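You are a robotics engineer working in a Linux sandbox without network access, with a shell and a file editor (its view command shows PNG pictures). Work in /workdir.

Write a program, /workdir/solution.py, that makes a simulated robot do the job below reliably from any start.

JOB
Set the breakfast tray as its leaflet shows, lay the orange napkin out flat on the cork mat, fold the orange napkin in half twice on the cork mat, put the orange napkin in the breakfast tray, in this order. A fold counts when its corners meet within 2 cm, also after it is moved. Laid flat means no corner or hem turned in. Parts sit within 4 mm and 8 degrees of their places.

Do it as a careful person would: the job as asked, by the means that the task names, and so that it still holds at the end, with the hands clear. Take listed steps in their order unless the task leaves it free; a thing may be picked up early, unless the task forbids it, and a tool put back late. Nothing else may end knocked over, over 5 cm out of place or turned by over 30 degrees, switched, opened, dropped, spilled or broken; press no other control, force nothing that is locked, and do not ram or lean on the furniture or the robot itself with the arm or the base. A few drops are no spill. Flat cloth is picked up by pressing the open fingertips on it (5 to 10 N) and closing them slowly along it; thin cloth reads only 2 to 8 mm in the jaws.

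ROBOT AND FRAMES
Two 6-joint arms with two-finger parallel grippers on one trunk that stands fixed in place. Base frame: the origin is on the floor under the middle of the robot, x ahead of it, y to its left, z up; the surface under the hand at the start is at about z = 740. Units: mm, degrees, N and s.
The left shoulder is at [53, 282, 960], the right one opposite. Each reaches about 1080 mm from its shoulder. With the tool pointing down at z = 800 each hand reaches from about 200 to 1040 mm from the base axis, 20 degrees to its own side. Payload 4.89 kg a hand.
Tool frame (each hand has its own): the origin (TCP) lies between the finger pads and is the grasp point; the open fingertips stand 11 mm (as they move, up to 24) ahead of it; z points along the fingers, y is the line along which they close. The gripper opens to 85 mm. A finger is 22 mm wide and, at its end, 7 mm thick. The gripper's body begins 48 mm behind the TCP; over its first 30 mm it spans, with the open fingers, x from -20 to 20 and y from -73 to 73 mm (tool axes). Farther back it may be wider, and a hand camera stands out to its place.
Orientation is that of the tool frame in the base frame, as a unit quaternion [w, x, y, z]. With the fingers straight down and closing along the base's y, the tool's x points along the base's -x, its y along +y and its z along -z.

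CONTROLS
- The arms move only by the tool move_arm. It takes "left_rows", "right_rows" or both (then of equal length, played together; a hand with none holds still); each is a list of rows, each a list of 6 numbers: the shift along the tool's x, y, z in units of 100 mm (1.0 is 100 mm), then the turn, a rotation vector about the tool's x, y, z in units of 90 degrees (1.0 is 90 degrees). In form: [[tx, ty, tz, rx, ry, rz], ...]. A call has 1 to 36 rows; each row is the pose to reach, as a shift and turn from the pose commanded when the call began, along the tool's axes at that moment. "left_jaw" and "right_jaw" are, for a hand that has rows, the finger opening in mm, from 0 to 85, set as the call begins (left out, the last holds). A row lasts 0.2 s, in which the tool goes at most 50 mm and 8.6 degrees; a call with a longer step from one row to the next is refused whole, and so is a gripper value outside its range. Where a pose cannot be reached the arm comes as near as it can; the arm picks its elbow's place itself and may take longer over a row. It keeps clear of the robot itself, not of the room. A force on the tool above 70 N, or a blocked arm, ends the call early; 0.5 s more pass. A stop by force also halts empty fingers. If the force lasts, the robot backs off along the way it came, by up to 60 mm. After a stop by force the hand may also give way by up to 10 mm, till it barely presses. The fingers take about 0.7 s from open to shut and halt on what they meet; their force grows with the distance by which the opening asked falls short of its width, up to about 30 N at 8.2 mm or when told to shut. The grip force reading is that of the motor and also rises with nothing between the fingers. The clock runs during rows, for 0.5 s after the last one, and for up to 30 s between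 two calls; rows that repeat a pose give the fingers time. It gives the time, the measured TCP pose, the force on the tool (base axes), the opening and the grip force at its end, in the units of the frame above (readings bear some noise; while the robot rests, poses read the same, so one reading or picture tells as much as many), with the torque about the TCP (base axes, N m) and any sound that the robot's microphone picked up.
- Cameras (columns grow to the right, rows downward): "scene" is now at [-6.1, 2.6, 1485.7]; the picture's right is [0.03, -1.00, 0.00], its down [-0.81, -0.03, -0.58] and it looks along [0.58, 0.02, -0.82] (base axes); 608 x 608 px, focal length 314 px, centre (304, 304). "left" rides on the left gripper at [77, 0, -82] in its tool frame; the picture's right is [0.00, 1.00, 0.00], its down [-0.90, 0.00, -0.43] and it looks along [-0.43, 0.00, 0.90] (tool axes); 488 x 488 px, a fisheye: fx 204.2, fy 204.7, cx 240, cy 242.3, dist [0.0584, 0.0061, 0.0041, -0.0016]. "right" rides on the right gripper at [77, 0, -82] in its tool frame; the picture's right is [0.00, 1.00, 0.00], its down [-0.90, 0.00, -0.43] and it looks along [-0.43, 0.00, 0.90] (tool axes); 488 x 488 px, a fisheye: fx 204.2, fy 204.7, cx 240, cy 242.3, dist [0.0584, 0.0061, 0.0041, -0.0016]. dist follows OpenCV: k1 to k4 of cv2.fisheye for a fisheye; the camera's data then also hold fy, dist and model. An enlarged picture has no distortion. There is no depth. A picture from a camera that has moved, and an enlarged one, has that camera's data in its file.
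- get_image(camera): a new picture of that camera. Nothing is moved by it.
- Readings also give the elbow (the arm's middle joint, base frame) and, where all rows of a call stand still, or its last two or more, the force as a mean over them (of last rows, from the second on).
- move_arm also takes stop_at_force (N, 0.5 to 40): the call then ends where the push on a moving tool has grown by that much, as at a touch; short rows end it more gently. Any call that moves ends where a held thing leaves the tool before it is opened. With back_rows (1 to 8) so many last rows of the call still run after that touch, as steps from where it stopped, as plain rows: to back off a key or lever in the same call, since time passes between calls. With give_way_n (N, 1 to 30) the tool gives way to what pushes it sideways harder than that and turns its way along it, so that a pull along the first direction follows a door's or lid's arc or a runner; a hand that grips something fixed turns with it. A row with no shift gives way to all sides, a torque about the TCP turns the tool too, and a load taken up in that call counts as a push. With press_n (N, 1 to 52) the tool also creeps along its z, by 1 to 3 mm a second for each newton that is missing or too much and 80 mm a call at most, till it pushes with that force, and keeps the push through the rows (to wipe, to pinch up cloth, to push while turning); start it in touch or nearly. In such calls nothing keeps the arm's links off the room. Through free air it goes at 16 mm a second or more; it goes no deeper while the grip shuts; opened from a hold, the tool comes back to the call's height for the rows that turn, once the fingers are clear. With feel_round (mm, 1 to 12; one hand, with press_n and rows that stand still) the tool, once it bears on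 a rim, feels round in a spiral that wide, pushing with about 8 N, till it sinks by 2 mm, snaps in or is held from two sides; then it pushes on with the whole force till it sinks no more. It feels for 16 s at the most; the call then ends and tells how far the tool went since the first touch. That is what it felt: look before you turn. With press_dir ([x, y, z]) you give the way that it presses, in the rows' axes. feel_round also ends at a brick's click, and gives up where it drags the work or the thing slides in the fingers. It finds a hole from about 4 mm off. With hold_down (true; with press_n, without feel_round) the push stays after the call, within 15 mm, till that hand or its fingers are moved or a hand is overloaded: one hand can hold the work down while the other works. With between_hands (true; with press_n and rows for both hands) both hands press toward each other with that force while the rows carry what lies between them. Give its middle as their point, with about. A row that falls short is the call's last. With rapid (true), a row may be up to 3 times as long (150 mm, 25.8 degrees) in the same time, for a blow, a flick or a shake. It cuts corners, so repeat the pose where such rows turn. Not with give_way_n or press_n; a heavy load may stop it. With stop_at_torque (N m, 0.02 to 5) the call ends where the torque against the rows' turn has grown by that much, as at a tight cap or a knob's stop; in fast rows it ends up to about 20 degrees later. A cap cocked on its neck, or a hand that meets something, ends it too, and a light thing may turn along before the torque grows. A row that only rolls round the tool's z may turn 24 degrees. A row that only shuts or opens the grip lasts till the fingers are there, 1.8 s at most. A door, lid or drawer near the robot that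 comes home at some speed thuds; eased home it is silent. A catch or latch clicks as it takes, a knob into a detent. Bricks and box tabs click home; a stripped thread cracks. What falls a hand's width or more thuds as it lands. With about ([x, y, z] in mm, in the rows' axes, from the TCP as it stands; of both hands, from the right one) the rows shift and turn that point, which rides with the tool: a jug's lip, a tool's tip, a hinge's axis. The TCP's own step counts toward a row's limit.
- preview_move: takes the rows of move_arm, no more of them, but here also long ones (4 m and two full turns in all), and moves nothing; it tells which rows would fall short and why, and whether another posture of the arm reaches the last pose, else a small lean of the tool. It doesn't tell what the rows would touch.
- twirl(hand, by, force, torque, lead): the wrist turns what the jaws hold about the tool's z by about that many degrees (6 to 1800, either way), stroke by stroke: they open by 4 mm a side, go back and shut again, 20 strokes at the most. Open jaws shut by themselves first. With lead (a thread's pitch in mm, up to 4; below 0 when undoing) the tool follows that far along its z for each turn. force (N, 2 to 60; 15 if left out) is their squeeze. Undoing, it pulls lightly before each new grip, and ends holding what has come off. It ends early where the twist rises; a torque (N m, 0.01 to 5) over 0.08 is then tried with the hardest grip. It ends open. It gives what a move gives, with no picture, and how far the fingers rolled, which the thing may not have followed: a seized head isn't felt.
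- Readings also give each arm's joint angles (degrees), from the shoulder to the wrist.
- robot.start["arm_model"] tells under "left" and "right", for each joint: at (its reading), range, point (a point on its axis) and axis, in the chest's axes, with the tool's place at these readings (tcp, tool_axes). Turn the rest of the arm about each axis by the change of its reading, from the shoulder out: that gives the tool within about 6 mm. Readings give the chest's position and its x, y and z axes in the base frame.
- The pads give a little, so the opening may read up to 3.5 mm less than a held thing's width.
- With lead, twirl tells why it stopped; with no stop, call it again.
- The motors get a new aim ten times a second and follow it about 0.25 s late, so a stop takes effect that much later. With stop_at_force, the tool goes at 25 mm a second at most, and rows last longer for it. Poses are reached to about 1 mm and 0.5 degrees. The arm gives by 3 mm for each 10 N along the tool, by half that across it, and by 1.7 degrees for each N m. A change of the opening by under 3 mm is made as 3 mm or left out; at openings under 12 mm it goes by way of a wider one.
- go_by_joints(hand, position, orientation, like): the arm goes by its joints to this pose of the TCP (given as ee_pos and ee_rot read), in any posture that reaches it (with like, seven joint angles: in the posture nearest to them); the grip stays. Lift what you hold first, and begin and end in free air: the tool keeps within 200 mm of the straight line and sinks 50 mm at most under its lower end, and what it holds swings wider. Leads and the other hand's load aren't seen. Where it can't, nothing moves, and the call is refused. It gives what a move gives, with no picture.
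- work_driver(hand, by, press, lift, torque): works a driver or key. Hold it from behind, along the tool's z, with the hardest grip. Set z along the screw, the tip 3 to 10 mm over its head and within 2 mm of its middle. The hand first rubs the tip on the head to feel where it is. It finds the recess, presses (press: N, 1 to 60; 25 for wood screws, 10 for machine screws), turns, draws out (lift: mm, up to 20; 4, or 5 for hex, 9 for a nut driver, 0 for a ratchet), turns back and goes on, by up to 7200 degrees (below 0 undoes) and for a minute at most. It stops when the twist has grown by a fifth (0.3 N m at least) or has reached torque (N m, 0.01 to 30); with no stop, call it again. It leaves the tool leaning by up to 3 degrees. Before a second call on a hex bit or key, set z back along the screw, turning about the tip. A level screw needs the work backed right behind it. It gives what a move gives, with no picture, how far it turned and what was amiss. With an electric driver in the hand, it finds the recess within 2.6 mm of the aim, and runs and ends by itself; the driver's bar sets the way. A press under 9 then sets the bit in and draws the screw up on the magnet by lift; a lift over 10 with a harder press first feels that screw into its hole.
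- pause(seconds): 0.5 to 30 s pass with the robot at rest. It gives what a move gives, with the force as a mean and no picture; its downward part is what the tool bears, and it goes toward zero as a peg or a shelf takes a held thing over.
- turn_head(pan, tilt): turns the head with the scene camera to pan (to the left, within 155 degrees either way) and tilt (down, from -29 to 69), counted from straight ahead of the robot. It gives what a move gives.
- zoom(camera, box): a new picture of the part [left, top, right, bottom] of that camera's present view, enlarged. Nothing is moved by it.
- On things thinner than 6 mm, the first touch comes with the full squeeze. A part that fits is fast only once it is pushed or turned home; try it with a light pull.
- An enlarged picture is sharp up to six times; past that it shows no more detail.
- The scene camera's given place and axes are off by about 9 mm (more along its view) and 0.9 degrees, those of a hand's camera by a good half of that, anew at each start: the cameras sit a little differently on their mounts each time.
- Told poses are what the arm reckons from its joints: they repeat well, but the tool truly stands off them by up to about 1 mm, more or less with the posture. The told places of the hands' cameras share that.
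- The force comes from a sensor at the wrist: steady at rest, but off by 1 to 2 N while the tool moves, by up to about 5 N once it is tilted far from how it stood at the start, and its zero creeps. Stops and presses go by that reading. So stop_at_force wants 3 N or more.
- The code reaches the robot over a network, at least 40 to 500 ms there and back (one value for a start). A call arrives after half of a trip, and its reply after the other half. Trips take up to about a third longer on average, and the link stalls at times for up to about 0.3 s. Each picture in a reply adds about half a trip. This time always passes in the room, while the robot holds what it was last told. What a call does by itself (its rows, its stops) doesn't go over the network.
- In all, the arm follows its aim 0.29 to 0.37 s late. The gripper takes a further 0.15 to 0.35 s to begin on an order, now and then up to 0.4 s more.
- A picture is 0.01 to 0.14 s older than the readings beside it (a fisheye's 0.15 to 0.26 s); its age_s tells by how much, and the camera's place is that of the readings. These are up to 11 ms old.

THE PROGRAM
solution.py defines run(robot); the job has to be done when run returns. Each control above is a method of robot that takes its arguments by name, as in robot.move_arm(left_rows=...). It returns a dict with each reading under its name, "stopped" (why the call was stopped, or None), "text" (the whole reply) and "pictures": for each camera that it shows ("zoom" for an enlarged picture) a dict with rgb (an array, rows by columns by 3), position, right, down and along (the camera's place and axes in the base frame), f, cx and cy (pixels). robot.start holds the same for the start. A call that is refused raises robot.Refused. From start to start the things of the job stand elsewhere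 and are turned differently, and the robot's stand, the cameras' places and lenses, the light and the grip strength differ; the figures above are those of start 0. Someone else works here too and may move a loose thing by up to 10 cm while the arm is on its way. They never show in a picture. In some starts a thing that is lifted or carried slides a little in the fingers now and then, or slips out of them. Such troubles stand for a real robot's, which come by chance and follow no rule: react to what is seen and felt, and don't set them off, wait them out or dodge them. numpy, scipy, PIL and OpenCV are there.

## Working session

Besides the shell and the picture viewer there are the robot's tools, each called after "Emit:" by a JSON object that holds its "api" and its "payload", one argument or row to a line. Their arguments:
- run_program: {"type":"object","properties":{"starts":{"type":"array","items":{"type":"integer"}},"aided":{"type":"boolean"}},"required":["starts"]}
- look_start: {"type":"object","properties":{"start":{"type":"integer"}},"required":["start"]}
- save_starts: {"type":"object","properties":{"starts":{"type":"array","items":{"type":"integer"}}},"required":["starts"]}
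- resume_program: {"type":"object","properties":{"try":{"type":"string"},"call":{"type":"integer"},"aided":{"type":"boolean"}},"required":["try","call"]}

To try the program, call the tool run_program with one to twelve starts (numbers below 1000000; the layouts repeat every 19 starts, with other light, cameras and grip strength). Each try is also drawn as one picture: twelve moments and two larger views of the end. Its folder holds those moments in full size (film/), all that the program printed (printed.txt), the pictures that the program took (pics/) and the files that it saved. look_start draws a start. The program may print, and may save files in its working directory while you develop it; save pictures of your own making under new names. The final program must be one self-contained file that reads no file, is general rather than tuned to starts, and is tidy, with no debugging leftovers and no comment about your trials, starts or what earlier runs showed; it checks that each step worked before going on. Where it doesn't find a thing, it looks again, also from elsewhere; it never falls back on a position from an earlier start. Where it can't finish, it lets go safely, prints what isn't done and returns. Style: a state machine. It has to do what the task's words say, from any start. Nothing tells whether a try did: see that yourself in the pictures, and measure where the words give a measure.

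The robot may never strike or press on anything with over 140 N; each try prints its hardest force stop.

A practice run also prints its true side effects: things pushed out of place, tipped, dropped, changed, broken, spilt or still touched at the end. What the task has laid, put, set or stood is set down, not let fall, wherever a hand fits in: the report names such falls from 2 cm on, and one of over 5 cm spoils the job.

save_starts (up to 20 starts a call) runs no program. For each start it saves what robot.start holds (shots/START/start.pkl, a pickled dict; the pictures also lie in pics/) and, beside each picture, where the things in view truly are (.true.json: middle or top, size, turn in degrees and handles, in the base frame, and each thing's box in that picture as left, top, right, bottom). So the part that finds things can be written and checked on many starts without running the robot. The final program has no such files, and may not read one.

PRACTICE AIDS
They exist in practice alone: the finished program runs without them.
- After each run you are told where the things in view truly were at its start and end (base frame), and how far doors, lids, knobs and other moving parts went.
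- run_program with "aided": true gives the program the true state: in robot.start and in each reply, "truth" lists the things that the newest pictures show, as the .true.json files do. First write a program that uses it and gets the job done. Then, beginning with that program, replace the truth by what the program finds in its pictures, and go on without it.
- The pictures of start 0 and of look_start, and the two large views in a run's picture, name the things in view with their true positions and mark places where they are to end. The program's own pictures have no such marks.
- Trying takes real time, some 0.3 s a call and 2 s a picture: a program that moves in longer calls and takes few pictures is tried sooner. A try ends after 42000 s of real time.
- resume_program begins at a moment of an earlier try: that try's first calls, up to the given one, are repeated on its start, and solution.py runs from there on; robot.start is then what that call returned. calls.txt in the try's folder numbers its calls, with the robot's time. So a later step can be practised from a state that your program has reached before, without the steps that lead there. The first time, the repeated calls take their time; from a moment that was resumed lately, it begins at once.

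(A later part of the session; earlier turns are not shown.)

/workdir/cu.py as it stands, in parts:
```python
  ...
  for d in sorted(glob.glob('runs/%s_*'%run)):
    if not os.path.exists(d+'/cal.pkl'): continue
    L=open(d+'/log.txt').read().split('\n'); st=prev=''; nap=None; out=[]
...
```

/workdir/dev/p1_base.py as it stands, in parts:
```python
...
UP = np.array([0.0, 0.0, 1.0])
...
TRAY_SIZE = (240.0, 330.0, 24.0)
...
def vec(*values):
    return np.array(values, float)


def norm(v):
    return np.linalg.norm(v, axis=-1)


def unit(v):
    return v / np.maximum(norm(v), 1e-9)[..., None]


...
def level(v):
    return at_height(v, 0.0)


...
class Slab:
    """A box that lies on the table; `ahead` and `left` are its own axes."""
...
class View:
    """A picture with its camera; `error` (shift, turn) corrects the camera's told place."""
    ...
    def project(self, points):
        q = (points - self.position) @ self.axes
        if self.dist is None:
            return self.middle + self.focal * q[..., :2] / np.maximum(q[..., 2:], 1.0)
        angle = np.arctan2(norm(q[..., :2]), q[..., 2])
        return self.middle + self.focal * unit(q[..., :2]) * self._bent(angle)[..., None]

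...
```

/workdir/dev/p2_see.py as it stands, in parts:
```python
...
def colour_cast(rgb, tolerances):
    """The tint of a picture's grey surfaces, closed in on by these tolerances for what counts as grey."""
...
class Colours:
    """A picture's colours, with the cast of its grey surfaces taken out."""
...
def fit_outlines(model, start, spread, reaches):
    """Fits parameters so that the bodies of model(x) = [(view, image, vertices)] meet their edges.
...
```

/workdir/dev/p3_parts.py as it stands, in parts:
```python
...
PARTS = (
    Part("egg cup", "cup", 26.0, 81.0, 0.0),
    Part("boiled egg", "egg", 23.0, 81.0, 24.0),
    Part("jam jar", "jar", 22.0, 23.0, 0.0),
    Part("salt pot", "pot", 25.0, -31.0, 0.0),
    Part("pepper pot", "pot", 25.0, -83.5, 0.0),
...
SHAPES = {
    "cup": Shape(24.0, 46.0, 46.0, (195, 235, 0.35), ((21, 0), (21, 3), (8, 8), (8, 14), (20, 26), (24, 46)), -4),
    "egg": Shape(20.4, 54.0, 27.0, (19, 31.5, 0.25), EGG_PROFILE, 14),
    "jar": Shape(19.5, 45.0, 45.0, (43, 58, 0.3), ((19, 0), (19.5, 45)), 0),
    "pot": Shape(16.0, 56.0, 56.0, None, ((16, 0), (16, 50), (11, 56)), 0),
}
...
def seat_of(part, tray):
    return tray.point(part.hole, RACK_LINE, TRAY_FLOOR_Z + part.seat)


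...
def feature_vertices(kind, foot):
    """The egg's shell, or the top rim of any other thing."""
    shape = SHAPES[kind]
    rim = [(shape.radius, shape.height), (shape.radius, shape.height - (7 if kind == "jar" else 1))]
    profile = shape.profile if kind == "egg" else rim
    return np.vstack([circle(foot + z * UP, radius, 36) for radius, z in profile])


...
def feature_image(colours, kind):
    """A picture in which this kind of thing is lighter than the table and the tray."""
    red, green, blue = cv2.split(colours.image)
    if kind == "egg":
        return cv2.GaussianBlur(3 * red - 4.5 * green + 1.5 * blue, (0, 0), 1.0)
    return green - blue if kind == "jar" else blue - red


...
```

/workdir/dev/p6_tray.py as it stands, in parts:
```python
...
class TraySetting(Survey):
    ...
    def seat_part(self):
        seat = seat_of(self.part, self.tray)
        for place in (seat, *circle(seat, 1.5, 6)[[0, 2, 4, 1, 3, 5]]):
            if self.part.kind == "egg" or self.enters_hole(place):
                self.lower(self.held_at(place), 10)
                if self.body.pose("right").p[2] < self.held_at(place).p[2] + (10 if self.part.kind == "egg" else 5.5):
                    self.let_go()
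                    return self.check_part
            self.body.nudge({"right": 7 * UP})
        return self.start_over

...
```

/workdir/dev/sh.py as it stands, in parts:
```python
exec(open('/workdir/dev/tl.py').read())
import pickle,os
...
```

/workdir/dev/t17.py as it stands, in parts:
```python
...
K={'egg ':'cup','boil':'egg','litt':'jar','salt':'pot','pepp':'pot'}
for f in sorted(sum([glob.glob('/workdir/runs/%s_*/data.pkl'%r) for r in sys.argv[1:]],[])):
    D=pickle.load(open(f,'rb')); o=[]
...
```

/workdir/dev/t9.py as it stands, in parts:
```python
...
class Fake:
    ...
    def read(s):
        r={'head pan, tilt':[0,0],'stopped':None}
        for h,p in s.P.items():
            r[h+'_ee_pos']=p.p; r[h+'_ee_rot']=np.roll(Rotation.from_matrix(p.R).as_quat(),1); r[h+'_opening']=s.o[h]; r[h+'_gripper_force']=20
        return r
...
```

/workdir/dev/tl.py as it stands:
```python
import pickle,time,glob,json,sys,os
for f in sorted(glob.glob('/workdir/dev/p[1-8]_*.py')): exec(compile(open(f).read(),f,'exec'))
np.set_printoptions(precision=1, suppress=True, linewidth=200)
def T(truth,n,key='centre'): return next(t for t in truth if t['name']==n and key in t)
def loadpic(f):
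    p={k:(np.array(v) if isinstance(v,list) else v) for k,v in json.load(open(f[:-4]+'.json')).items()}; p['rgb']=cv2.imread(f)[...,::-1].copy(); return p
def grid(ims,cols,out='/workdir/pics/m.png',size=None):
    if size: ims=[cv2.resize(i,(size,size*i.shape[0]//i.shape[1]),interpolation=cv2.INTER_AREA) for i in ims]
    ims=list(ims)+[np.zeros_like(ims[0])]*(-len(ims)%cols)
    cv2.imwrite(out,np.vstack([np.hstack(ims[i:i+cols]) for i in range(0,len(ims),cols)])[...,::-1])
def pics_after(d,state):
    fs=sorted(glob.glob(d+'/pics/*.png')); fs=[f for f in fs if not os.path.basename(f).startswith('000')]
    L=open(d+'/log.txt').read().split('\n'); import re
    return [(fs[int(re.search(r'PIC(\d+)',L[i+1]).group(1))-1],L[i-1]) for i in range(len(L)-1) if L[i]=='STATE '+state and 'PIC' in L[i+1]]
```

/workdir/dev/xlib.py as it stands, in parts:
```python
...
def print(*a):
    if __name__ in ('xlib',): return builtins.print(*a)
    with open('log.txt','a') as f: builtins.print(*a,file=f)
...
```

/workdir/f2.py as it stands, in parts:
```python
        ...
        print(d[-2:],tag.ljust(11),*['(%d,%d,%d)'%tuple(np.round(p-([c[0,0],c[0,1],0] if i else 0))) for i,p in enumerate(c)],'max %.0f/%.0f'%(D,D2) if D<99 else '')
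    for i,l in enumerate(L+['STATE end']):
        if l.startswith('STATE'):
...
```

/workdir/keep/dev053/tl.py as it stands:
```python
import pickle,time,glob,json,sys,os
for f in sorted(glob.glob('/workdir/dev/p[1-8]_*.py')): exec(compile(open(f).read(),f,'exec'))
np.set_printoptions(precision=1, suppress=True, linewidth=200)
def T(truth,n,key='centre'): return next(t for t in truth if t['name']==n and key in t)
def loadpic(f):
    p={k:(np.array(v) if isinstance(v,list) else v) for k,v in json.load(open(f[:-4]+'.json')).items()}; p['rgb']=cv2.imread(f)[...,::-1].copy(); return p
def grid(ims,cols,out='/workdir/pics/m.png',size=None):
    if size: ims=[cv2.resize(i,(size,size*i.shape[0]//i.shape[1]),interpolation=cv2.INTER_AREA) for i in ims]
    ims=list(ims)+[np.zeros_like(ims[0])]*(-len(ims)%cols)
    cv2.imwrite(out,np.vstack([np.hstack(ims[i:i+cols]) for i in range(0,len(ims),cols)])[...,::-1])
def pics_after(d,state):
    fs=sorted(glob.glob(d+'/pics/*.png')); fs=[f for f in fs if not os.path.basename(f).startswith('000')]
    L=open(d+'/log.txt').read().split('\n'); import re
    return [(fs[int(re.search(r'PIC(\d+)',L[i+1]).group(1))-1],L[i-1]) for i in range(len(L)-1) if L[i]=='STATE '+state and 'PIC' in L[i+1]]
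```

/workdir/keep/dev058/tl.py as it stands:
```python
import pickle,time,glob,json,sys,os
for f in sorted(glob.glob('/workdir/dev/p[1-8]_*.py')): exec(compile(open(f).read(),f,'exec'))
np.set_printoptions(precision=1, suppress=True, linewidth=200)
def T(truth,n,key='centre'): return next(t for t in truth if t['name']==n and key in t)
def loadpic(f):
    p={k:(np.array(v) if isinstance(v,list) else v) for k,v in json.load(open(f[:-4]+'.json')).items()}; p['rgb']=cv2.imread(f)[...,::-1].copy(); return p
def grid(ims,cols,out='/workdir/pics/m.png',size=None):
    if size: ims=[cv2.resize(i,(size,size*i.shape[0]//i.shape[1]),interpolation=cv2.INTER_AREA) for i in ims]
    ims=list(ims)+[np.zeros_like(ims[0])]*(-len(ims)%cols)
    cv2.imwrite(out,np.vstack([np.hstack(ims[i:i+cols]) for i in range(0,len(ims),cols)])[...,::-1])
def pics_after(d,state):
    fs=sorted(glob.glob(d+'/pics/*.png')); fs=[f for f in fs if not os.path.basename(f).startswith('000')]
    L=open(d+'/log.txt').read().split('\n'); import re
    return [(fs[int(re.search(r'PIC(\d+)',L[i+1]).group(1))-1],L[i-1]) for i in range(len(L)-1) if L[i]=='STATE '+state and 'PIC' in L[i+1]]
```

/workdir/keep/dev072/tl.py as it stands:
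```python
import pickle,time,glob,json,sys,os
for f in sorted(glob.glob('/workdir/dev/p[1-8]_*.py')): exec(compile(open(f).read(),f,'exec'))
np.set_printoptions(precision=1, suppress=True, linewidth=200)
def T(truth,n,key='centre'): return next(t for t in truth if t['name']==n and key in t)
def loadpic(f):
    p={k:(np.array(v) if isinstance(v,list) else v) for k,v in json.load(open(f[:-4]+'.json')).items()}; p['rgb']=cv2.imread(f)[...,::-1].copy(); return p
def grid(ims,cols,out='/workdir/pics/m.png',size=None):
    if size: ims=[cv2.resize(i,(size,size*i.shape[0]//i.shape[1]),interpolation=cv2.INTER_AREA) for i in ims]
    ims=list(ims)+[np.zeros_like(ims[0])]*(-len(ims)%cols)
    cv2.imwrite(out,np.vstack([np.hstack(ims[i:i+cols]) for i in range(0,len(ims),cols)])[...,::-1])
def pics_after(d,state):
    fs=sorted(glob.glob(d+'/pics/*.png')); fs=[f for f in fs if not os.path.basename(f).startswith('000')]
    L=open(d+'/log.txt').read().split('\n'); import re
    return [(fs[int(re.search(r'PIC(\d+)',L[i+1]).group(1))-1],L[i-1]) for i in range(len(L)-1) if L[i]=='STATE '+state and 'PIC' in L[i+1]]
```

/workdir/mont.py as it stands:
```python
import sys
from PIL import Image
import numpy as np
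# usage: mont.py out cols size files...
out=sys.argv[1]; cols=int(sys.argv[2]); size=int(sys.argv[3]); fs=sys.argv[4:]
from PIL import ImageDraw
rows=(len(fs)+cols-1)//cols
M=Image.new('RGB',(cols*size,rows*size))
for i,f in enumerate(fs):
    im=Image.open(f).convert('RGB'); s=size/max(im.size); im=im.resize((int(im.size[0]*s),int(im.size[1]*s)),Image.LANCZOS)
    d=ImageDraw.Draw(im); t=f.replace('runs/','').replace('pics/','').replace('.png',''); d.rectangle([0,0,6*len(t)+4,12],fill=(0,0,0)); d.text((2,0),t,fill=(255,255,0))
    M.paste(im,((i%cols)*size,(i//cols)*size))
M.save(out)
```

```bash
cd /workdir && cat > dev/t29.py <<'P'
exec(open('/workdir/dev/tl.py').read())
import re
def check_pics(run):
  for d in sorted(glob.glob('/workdir/runs/%s_*'%run)):
    if not os.path.exists(d+'/cal.pkl'): continue
    e,m,t=pickle.load(open(d+'/cal.pkl','rb')); L=open(d+'/log.txt').read().split('\n')
    fs=[f for f in sorted(glob.glob(d+'/pics/*.png')) if not os.path.basename(f).startswith('000')]; n=0; st=''
    for i,l in enumerate(L):
        if l.startswith('STATE'):
            if st=='check_part' and 'choose' in l: n+=1
            st=l.split()[1]
        elif '-> refine_slab' in l: t=eval(l[l.index('('):])[0]
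        elif 'PIC' in l and st=='check_part' and n<5:
            f=fs[int(re.search(r'PIC(\d+)',l).group(1))-1]; p=loadpic(f)
            full=loadpic([g for g in fs if g<f and 'right' in g][-1]); p['rgb']=p['rgb']/colour_cast(cv2.blur(full['rgb'],(3,3)),(.3,.22,.22))
            nxt=next(x for x in L[i:] + ['STATE end'] if x.startswith('STATE'))
            yield d.split('start')[1],View(p,e['right']),PARTS[n],seat_of(PARTS[n],Slab(TRAY_SIZE,*t)),'choose' in nxt
if sys.argv[0].endswith('t29.py'):
  ims=[]
  for run in ('058','072','073'):
    for s,v,part,seat,ok in check_pics(run):
        col=Colours(v.rgb); kind=part.kind
        if kind=='pot': 
            if not ok: print(s,part.name,'REJ')
            continue
        image,nearer=feature_image(col,kind),unit(v.position-seat-SHAPES[kind].mark*UP)
        x,seen=fit_outlines(lambda x:[(v,image,feature_vertices(kind,seat+level(x)+x[2]*nearer))],np.zeros(3),vec(10,10,3),(5,2,.7))
        if not ok or norm(x[:2])>2 or seen[0]<.75 or abs(x[2])>12:
            print(s,kind,ok,x,round(seen[0],2)); im=np.uint8(np.clip(v.rgb,0,255)).copy()
            cv2.polylines(im,[cv2.convexHull(np.int32(v.project(feature_vertices(kind,seat+level(x)+x[2]*nearer))))],True,(0,255,0),1); cv2.putText(im,s,(5,30),0,1,(255,255,255),2); ims.append(im)
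  grid(ims[-10:],5,size=340)
P
python3 dev/t29.py
```

```text
121 cup True [2.2 1.5 1. ] 0.99
121 egg True [3.2 1.3 2.7] 1.0
123 egg True [1.9 1.7 1.2] 0.97
134 egg True [2.3 0.2 2.9] 0.95
135 egg True [2.1 0.2 2.5] 1.0
138 cup True [2.6 0.5 1. ] 0.99
139 cup True [ 2.1 -0.5  1.1] 0.96
143 egg True [3.3 0.7 3.2] 0.94
143 jar True [-1.1  2.3 -0. ] 0.96
145 egg True [1.7 1.2 2.2] 0.99
149 egg False [5.  0.5 2. ] 0.9
149 egg False [4.8 0.3 2.1] 0.92
149 egg False [4.9 0.  1.8] 0.9
149 egg False [4.8 0.5 1.8] 0.89
149 egg False [4.9 0.1 1.9] 0.9
149 egg False [4.8 0.  2. ] 0.89
150 egg True [ 2.3 -0.2  1.8] 1.0
```

View /workdir/pics/m.png

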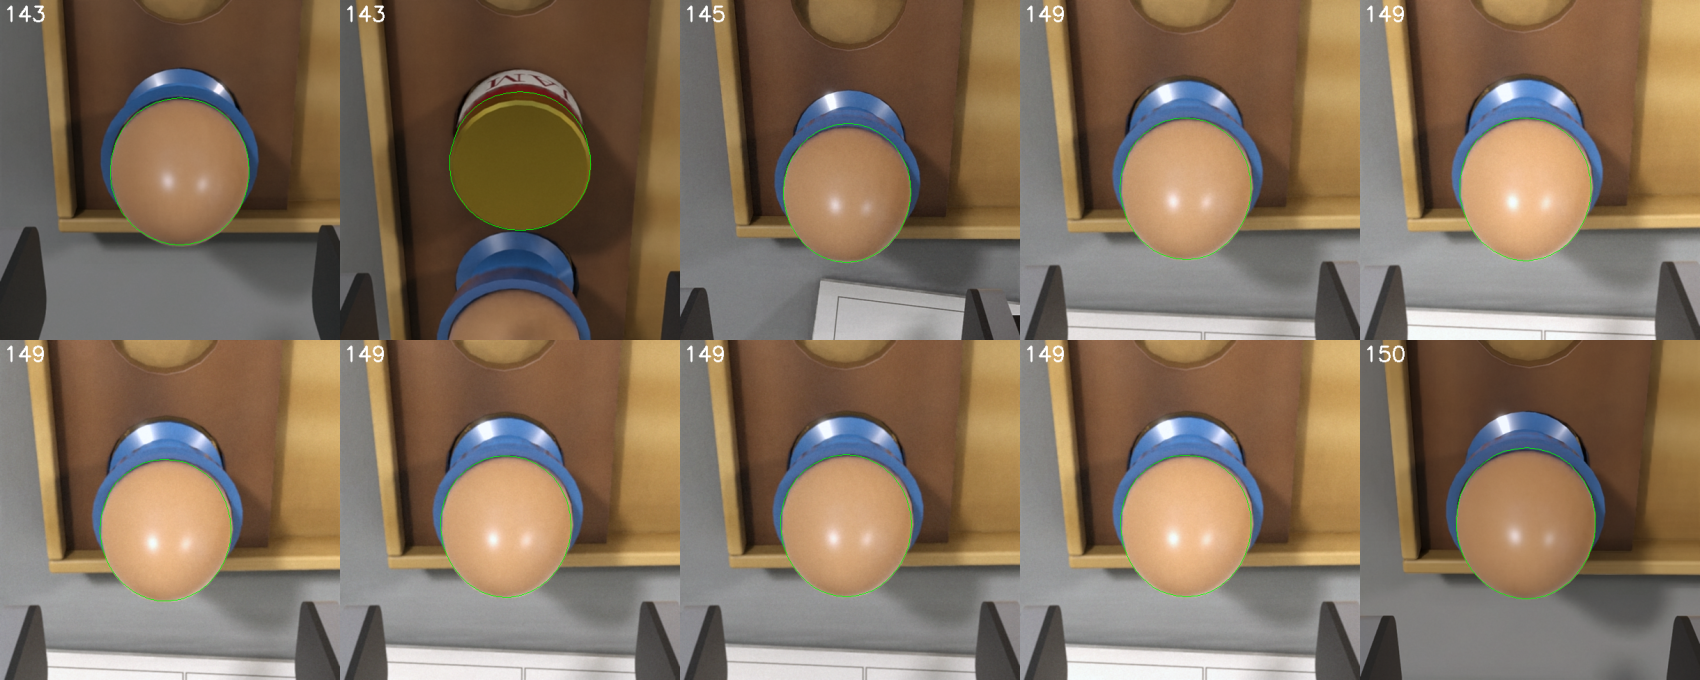

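```bash
cd /workdir && python3 f2.py 073 x | grep "^62\|^41\|^50\|^48"; A=runs/073_start162; ls $A | grep "^c[12]" | tr '\n' ' '; python3 mont.py pics/m.png 4 400 $A/c07w.jpg $A/c12w.jpg $A/c*g.jpg $A/c*s.jpg $A/c16w.jpg $A/c17z.jpg $A/c18w.jpg $A/c20w.jpg; ./st 073_start162 sweep_end 1 | cut -c1-160; cat runs/073_start162/calls.txt | sed -n '1,3p'; grep -n "STATE fold_once\|STATE sweep_end\|STATE check_strip" -A2 $A/log.txt | grep "\[[0-9]* " | cut -c1-60
```

```text
41 check_strip (45,55,12) (-294,-1,-4) (-291,-6,-16) (3,2,0) 
41 scoop_end   (45,55,12) (-287,0,14) (-294,-10,6) (3,2,0) 
41 fold_twice  (48,57,2) (11,4,0) (7,-1,8) (0,0,0) max 12/12
41 check_served (-72,-299,4) (-3,7,4) (-2,2,10) (-1,0,4) max 8/8
48 check_strip (47,73,10) (-291,1,6) (-286,-1,-8) (9,-1,0) 
48 scoop_end   (47,73,10) (-281,2,20) (-285,-3,6) (9,-1,0) 
48 fold_twice  (52,73,2) (9,10,0) (1,6,6) (4,-1,0) max 13/13
48 check_served (-22,-271,4) (-7,5,6) (-7,-1,8) (1,2,4) max 10/9
50 check_strip (43,75,14) (-290,-3,8) (-287,-2,-8) (11,-2,0) 
50 scoop_end   (43,75,14) (-281,-3,18) (-287,-7,0) (11,-2,0) 
50 fold_twice  (51,75,0) (0,5,0) (-6,2,10) (3,-2,0) max 14/10
50 check_served (-21,-267,4) (-6,0,4) (-6,-5,12) (2,1,4) max 13/10
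62 check_strip (-150,75,0) (294,-3,2) (289,0,4) (1,-24,6) 
62 sweep_end   (-124,54,32) (268,18,2) (258,24,4) (14,-22,36) 
62 fold_twice  (113,71,20) (31,1,2) (28,7,2) (38,-34,18) max 51/51
62 check_served (37,-255,28) (8,13,6) (2,12,6) (43,-11,8) max 48/47
c10h.jpg c11h.jpg c12h.jpg c13w.jpg c14z.jpg c15g.jpg c16s.jpg c17w.jpg c18z.jpg c19w.jpg c20z.jpg c21w.jpg c22z.jpg STATE sweep_end
 [241 467.5s] r=13 r_jaw=42.0 l=13 l_jaw=42.0 | l [331,140,811] o42.4 g0.1 | r [448,-603,1120] o41.6 g0.1 
 [242 468.7s] l=2 | l [330,140,770] o42.4 g0.1 
 [243 470.0s] press_n=7.0 l=3 | l [331,140,765] o42.4 g1.0 
 nap [[602,198,747],[607,195,746],[313,199,744],[314,175,750]] 0.5 769.0
 [244 472.1s] press_n=7.0 l=3 l_jaw=28.0 | l [338,140,767] o28.4 g0.5 
 nap [[602,198,746],[607,195,746],[317,186,752],[320,169,755]] 0.47 769.0
 [245 474.0s] press_n=7.0 l=3 l_jaw=14.0 | l [345,139,768] o12.0 g0.7 
 nap [[602,198,746],[607,195,746],[327,178,760],[340,150,767]] 0.45 769.0
 [246 476.0s] l=3 l_jaw=0.0 | l [352,140,768] o2.0 g40.6 
 nap [[597,201,747],[607,195,746],[331,174,759],[353,155,768]] 0.46 769.0
 [247 477.5s] l=4 | l [352,140,779] o2.0 g40.8 
 nap [[597,201,747],[607,195,746],[339,178,776],[353,156,780]] 0.46 782.0
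1 3.1 s move_arm
2 3.3 s get_image
3 7.2 s move_arm
379-  [225 427.5s r787] move_arm l_rows=23 l_jaw=42.0 r_rows
399-  [236 456.5s r873] move_arm l_rows=2 l_jaw=52.0 r_rows=
408-  [241 467.5s r882] move_arm r_rows=13 r_jaw=42.0 l_rows
409-  [242 468.7s r884] move_arm l_rows=2 | l [330.9, 140.7,Traceback (most recent call last):
  File "/workdir/mont.py", line 10, in <module>
    im=Image.open(f).convert('RGB'); s=size/max(im.size); im=im.resize((int(im.size[0]*s),int(im.size[1]*s)),Image.LANCZOS)
       ~~~~~~~~~~^^^
    fp = builtins.open(filename, "rb")
FileNotFoundError: [Errno 2] No such file or directory: 'runs/073_start162/c12w.jpg'
```

View /workdir/pics/m.png

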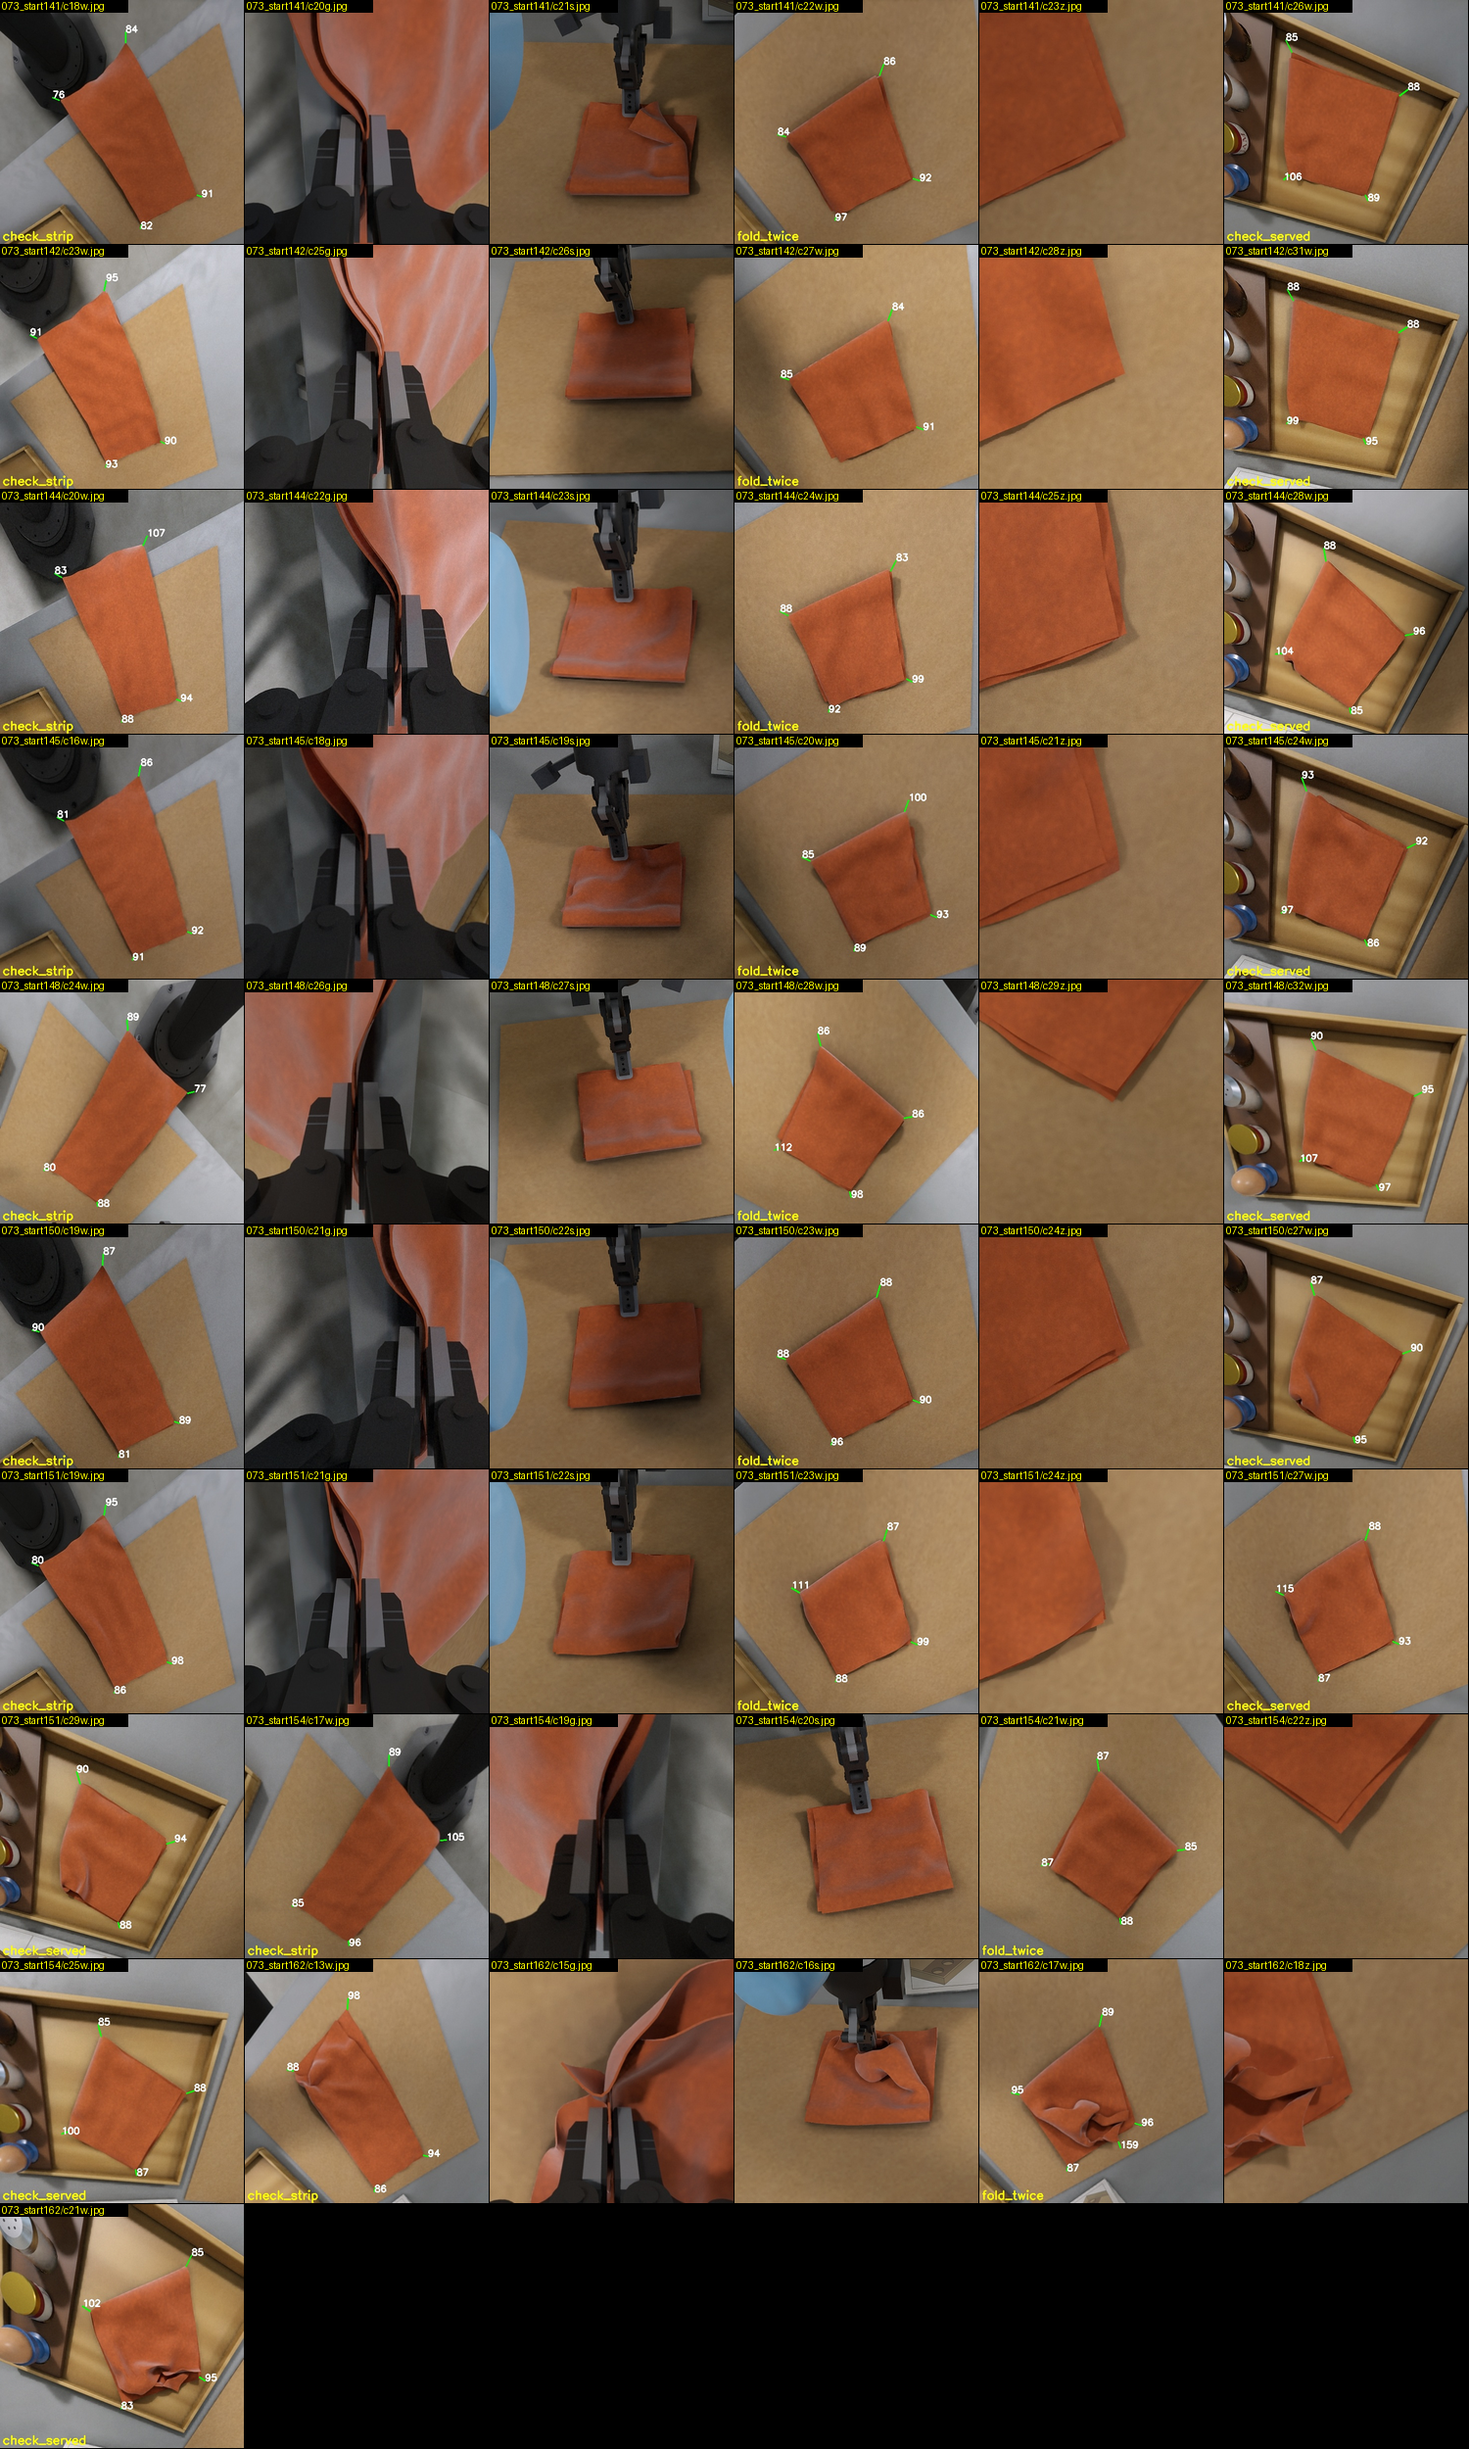

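```bash
cd /workdir && ls && wc -l dev/p*.py
```

```text
__pycache__
cr.py
cu.py
dev
dr.py
ed.py
ex
f2.py
fd.py
fl.py
keep
lagt.py
lg
mf
mk
mont.py
mx
pics
pn.py
rs
runs
shots
sm.py
solution.py
st
start0
story
sv.py
  181 dev/p1_base.py
  141 dev/p2_see.py
  229 dev/p3_parts.py
  127 dev/p4_cloth.py
  214 dev/p5_body.py
  417 dev/p6_tray.py
  614 dev/p7_napkin.py
   11 dev/p9_main.py
 1934 total
```

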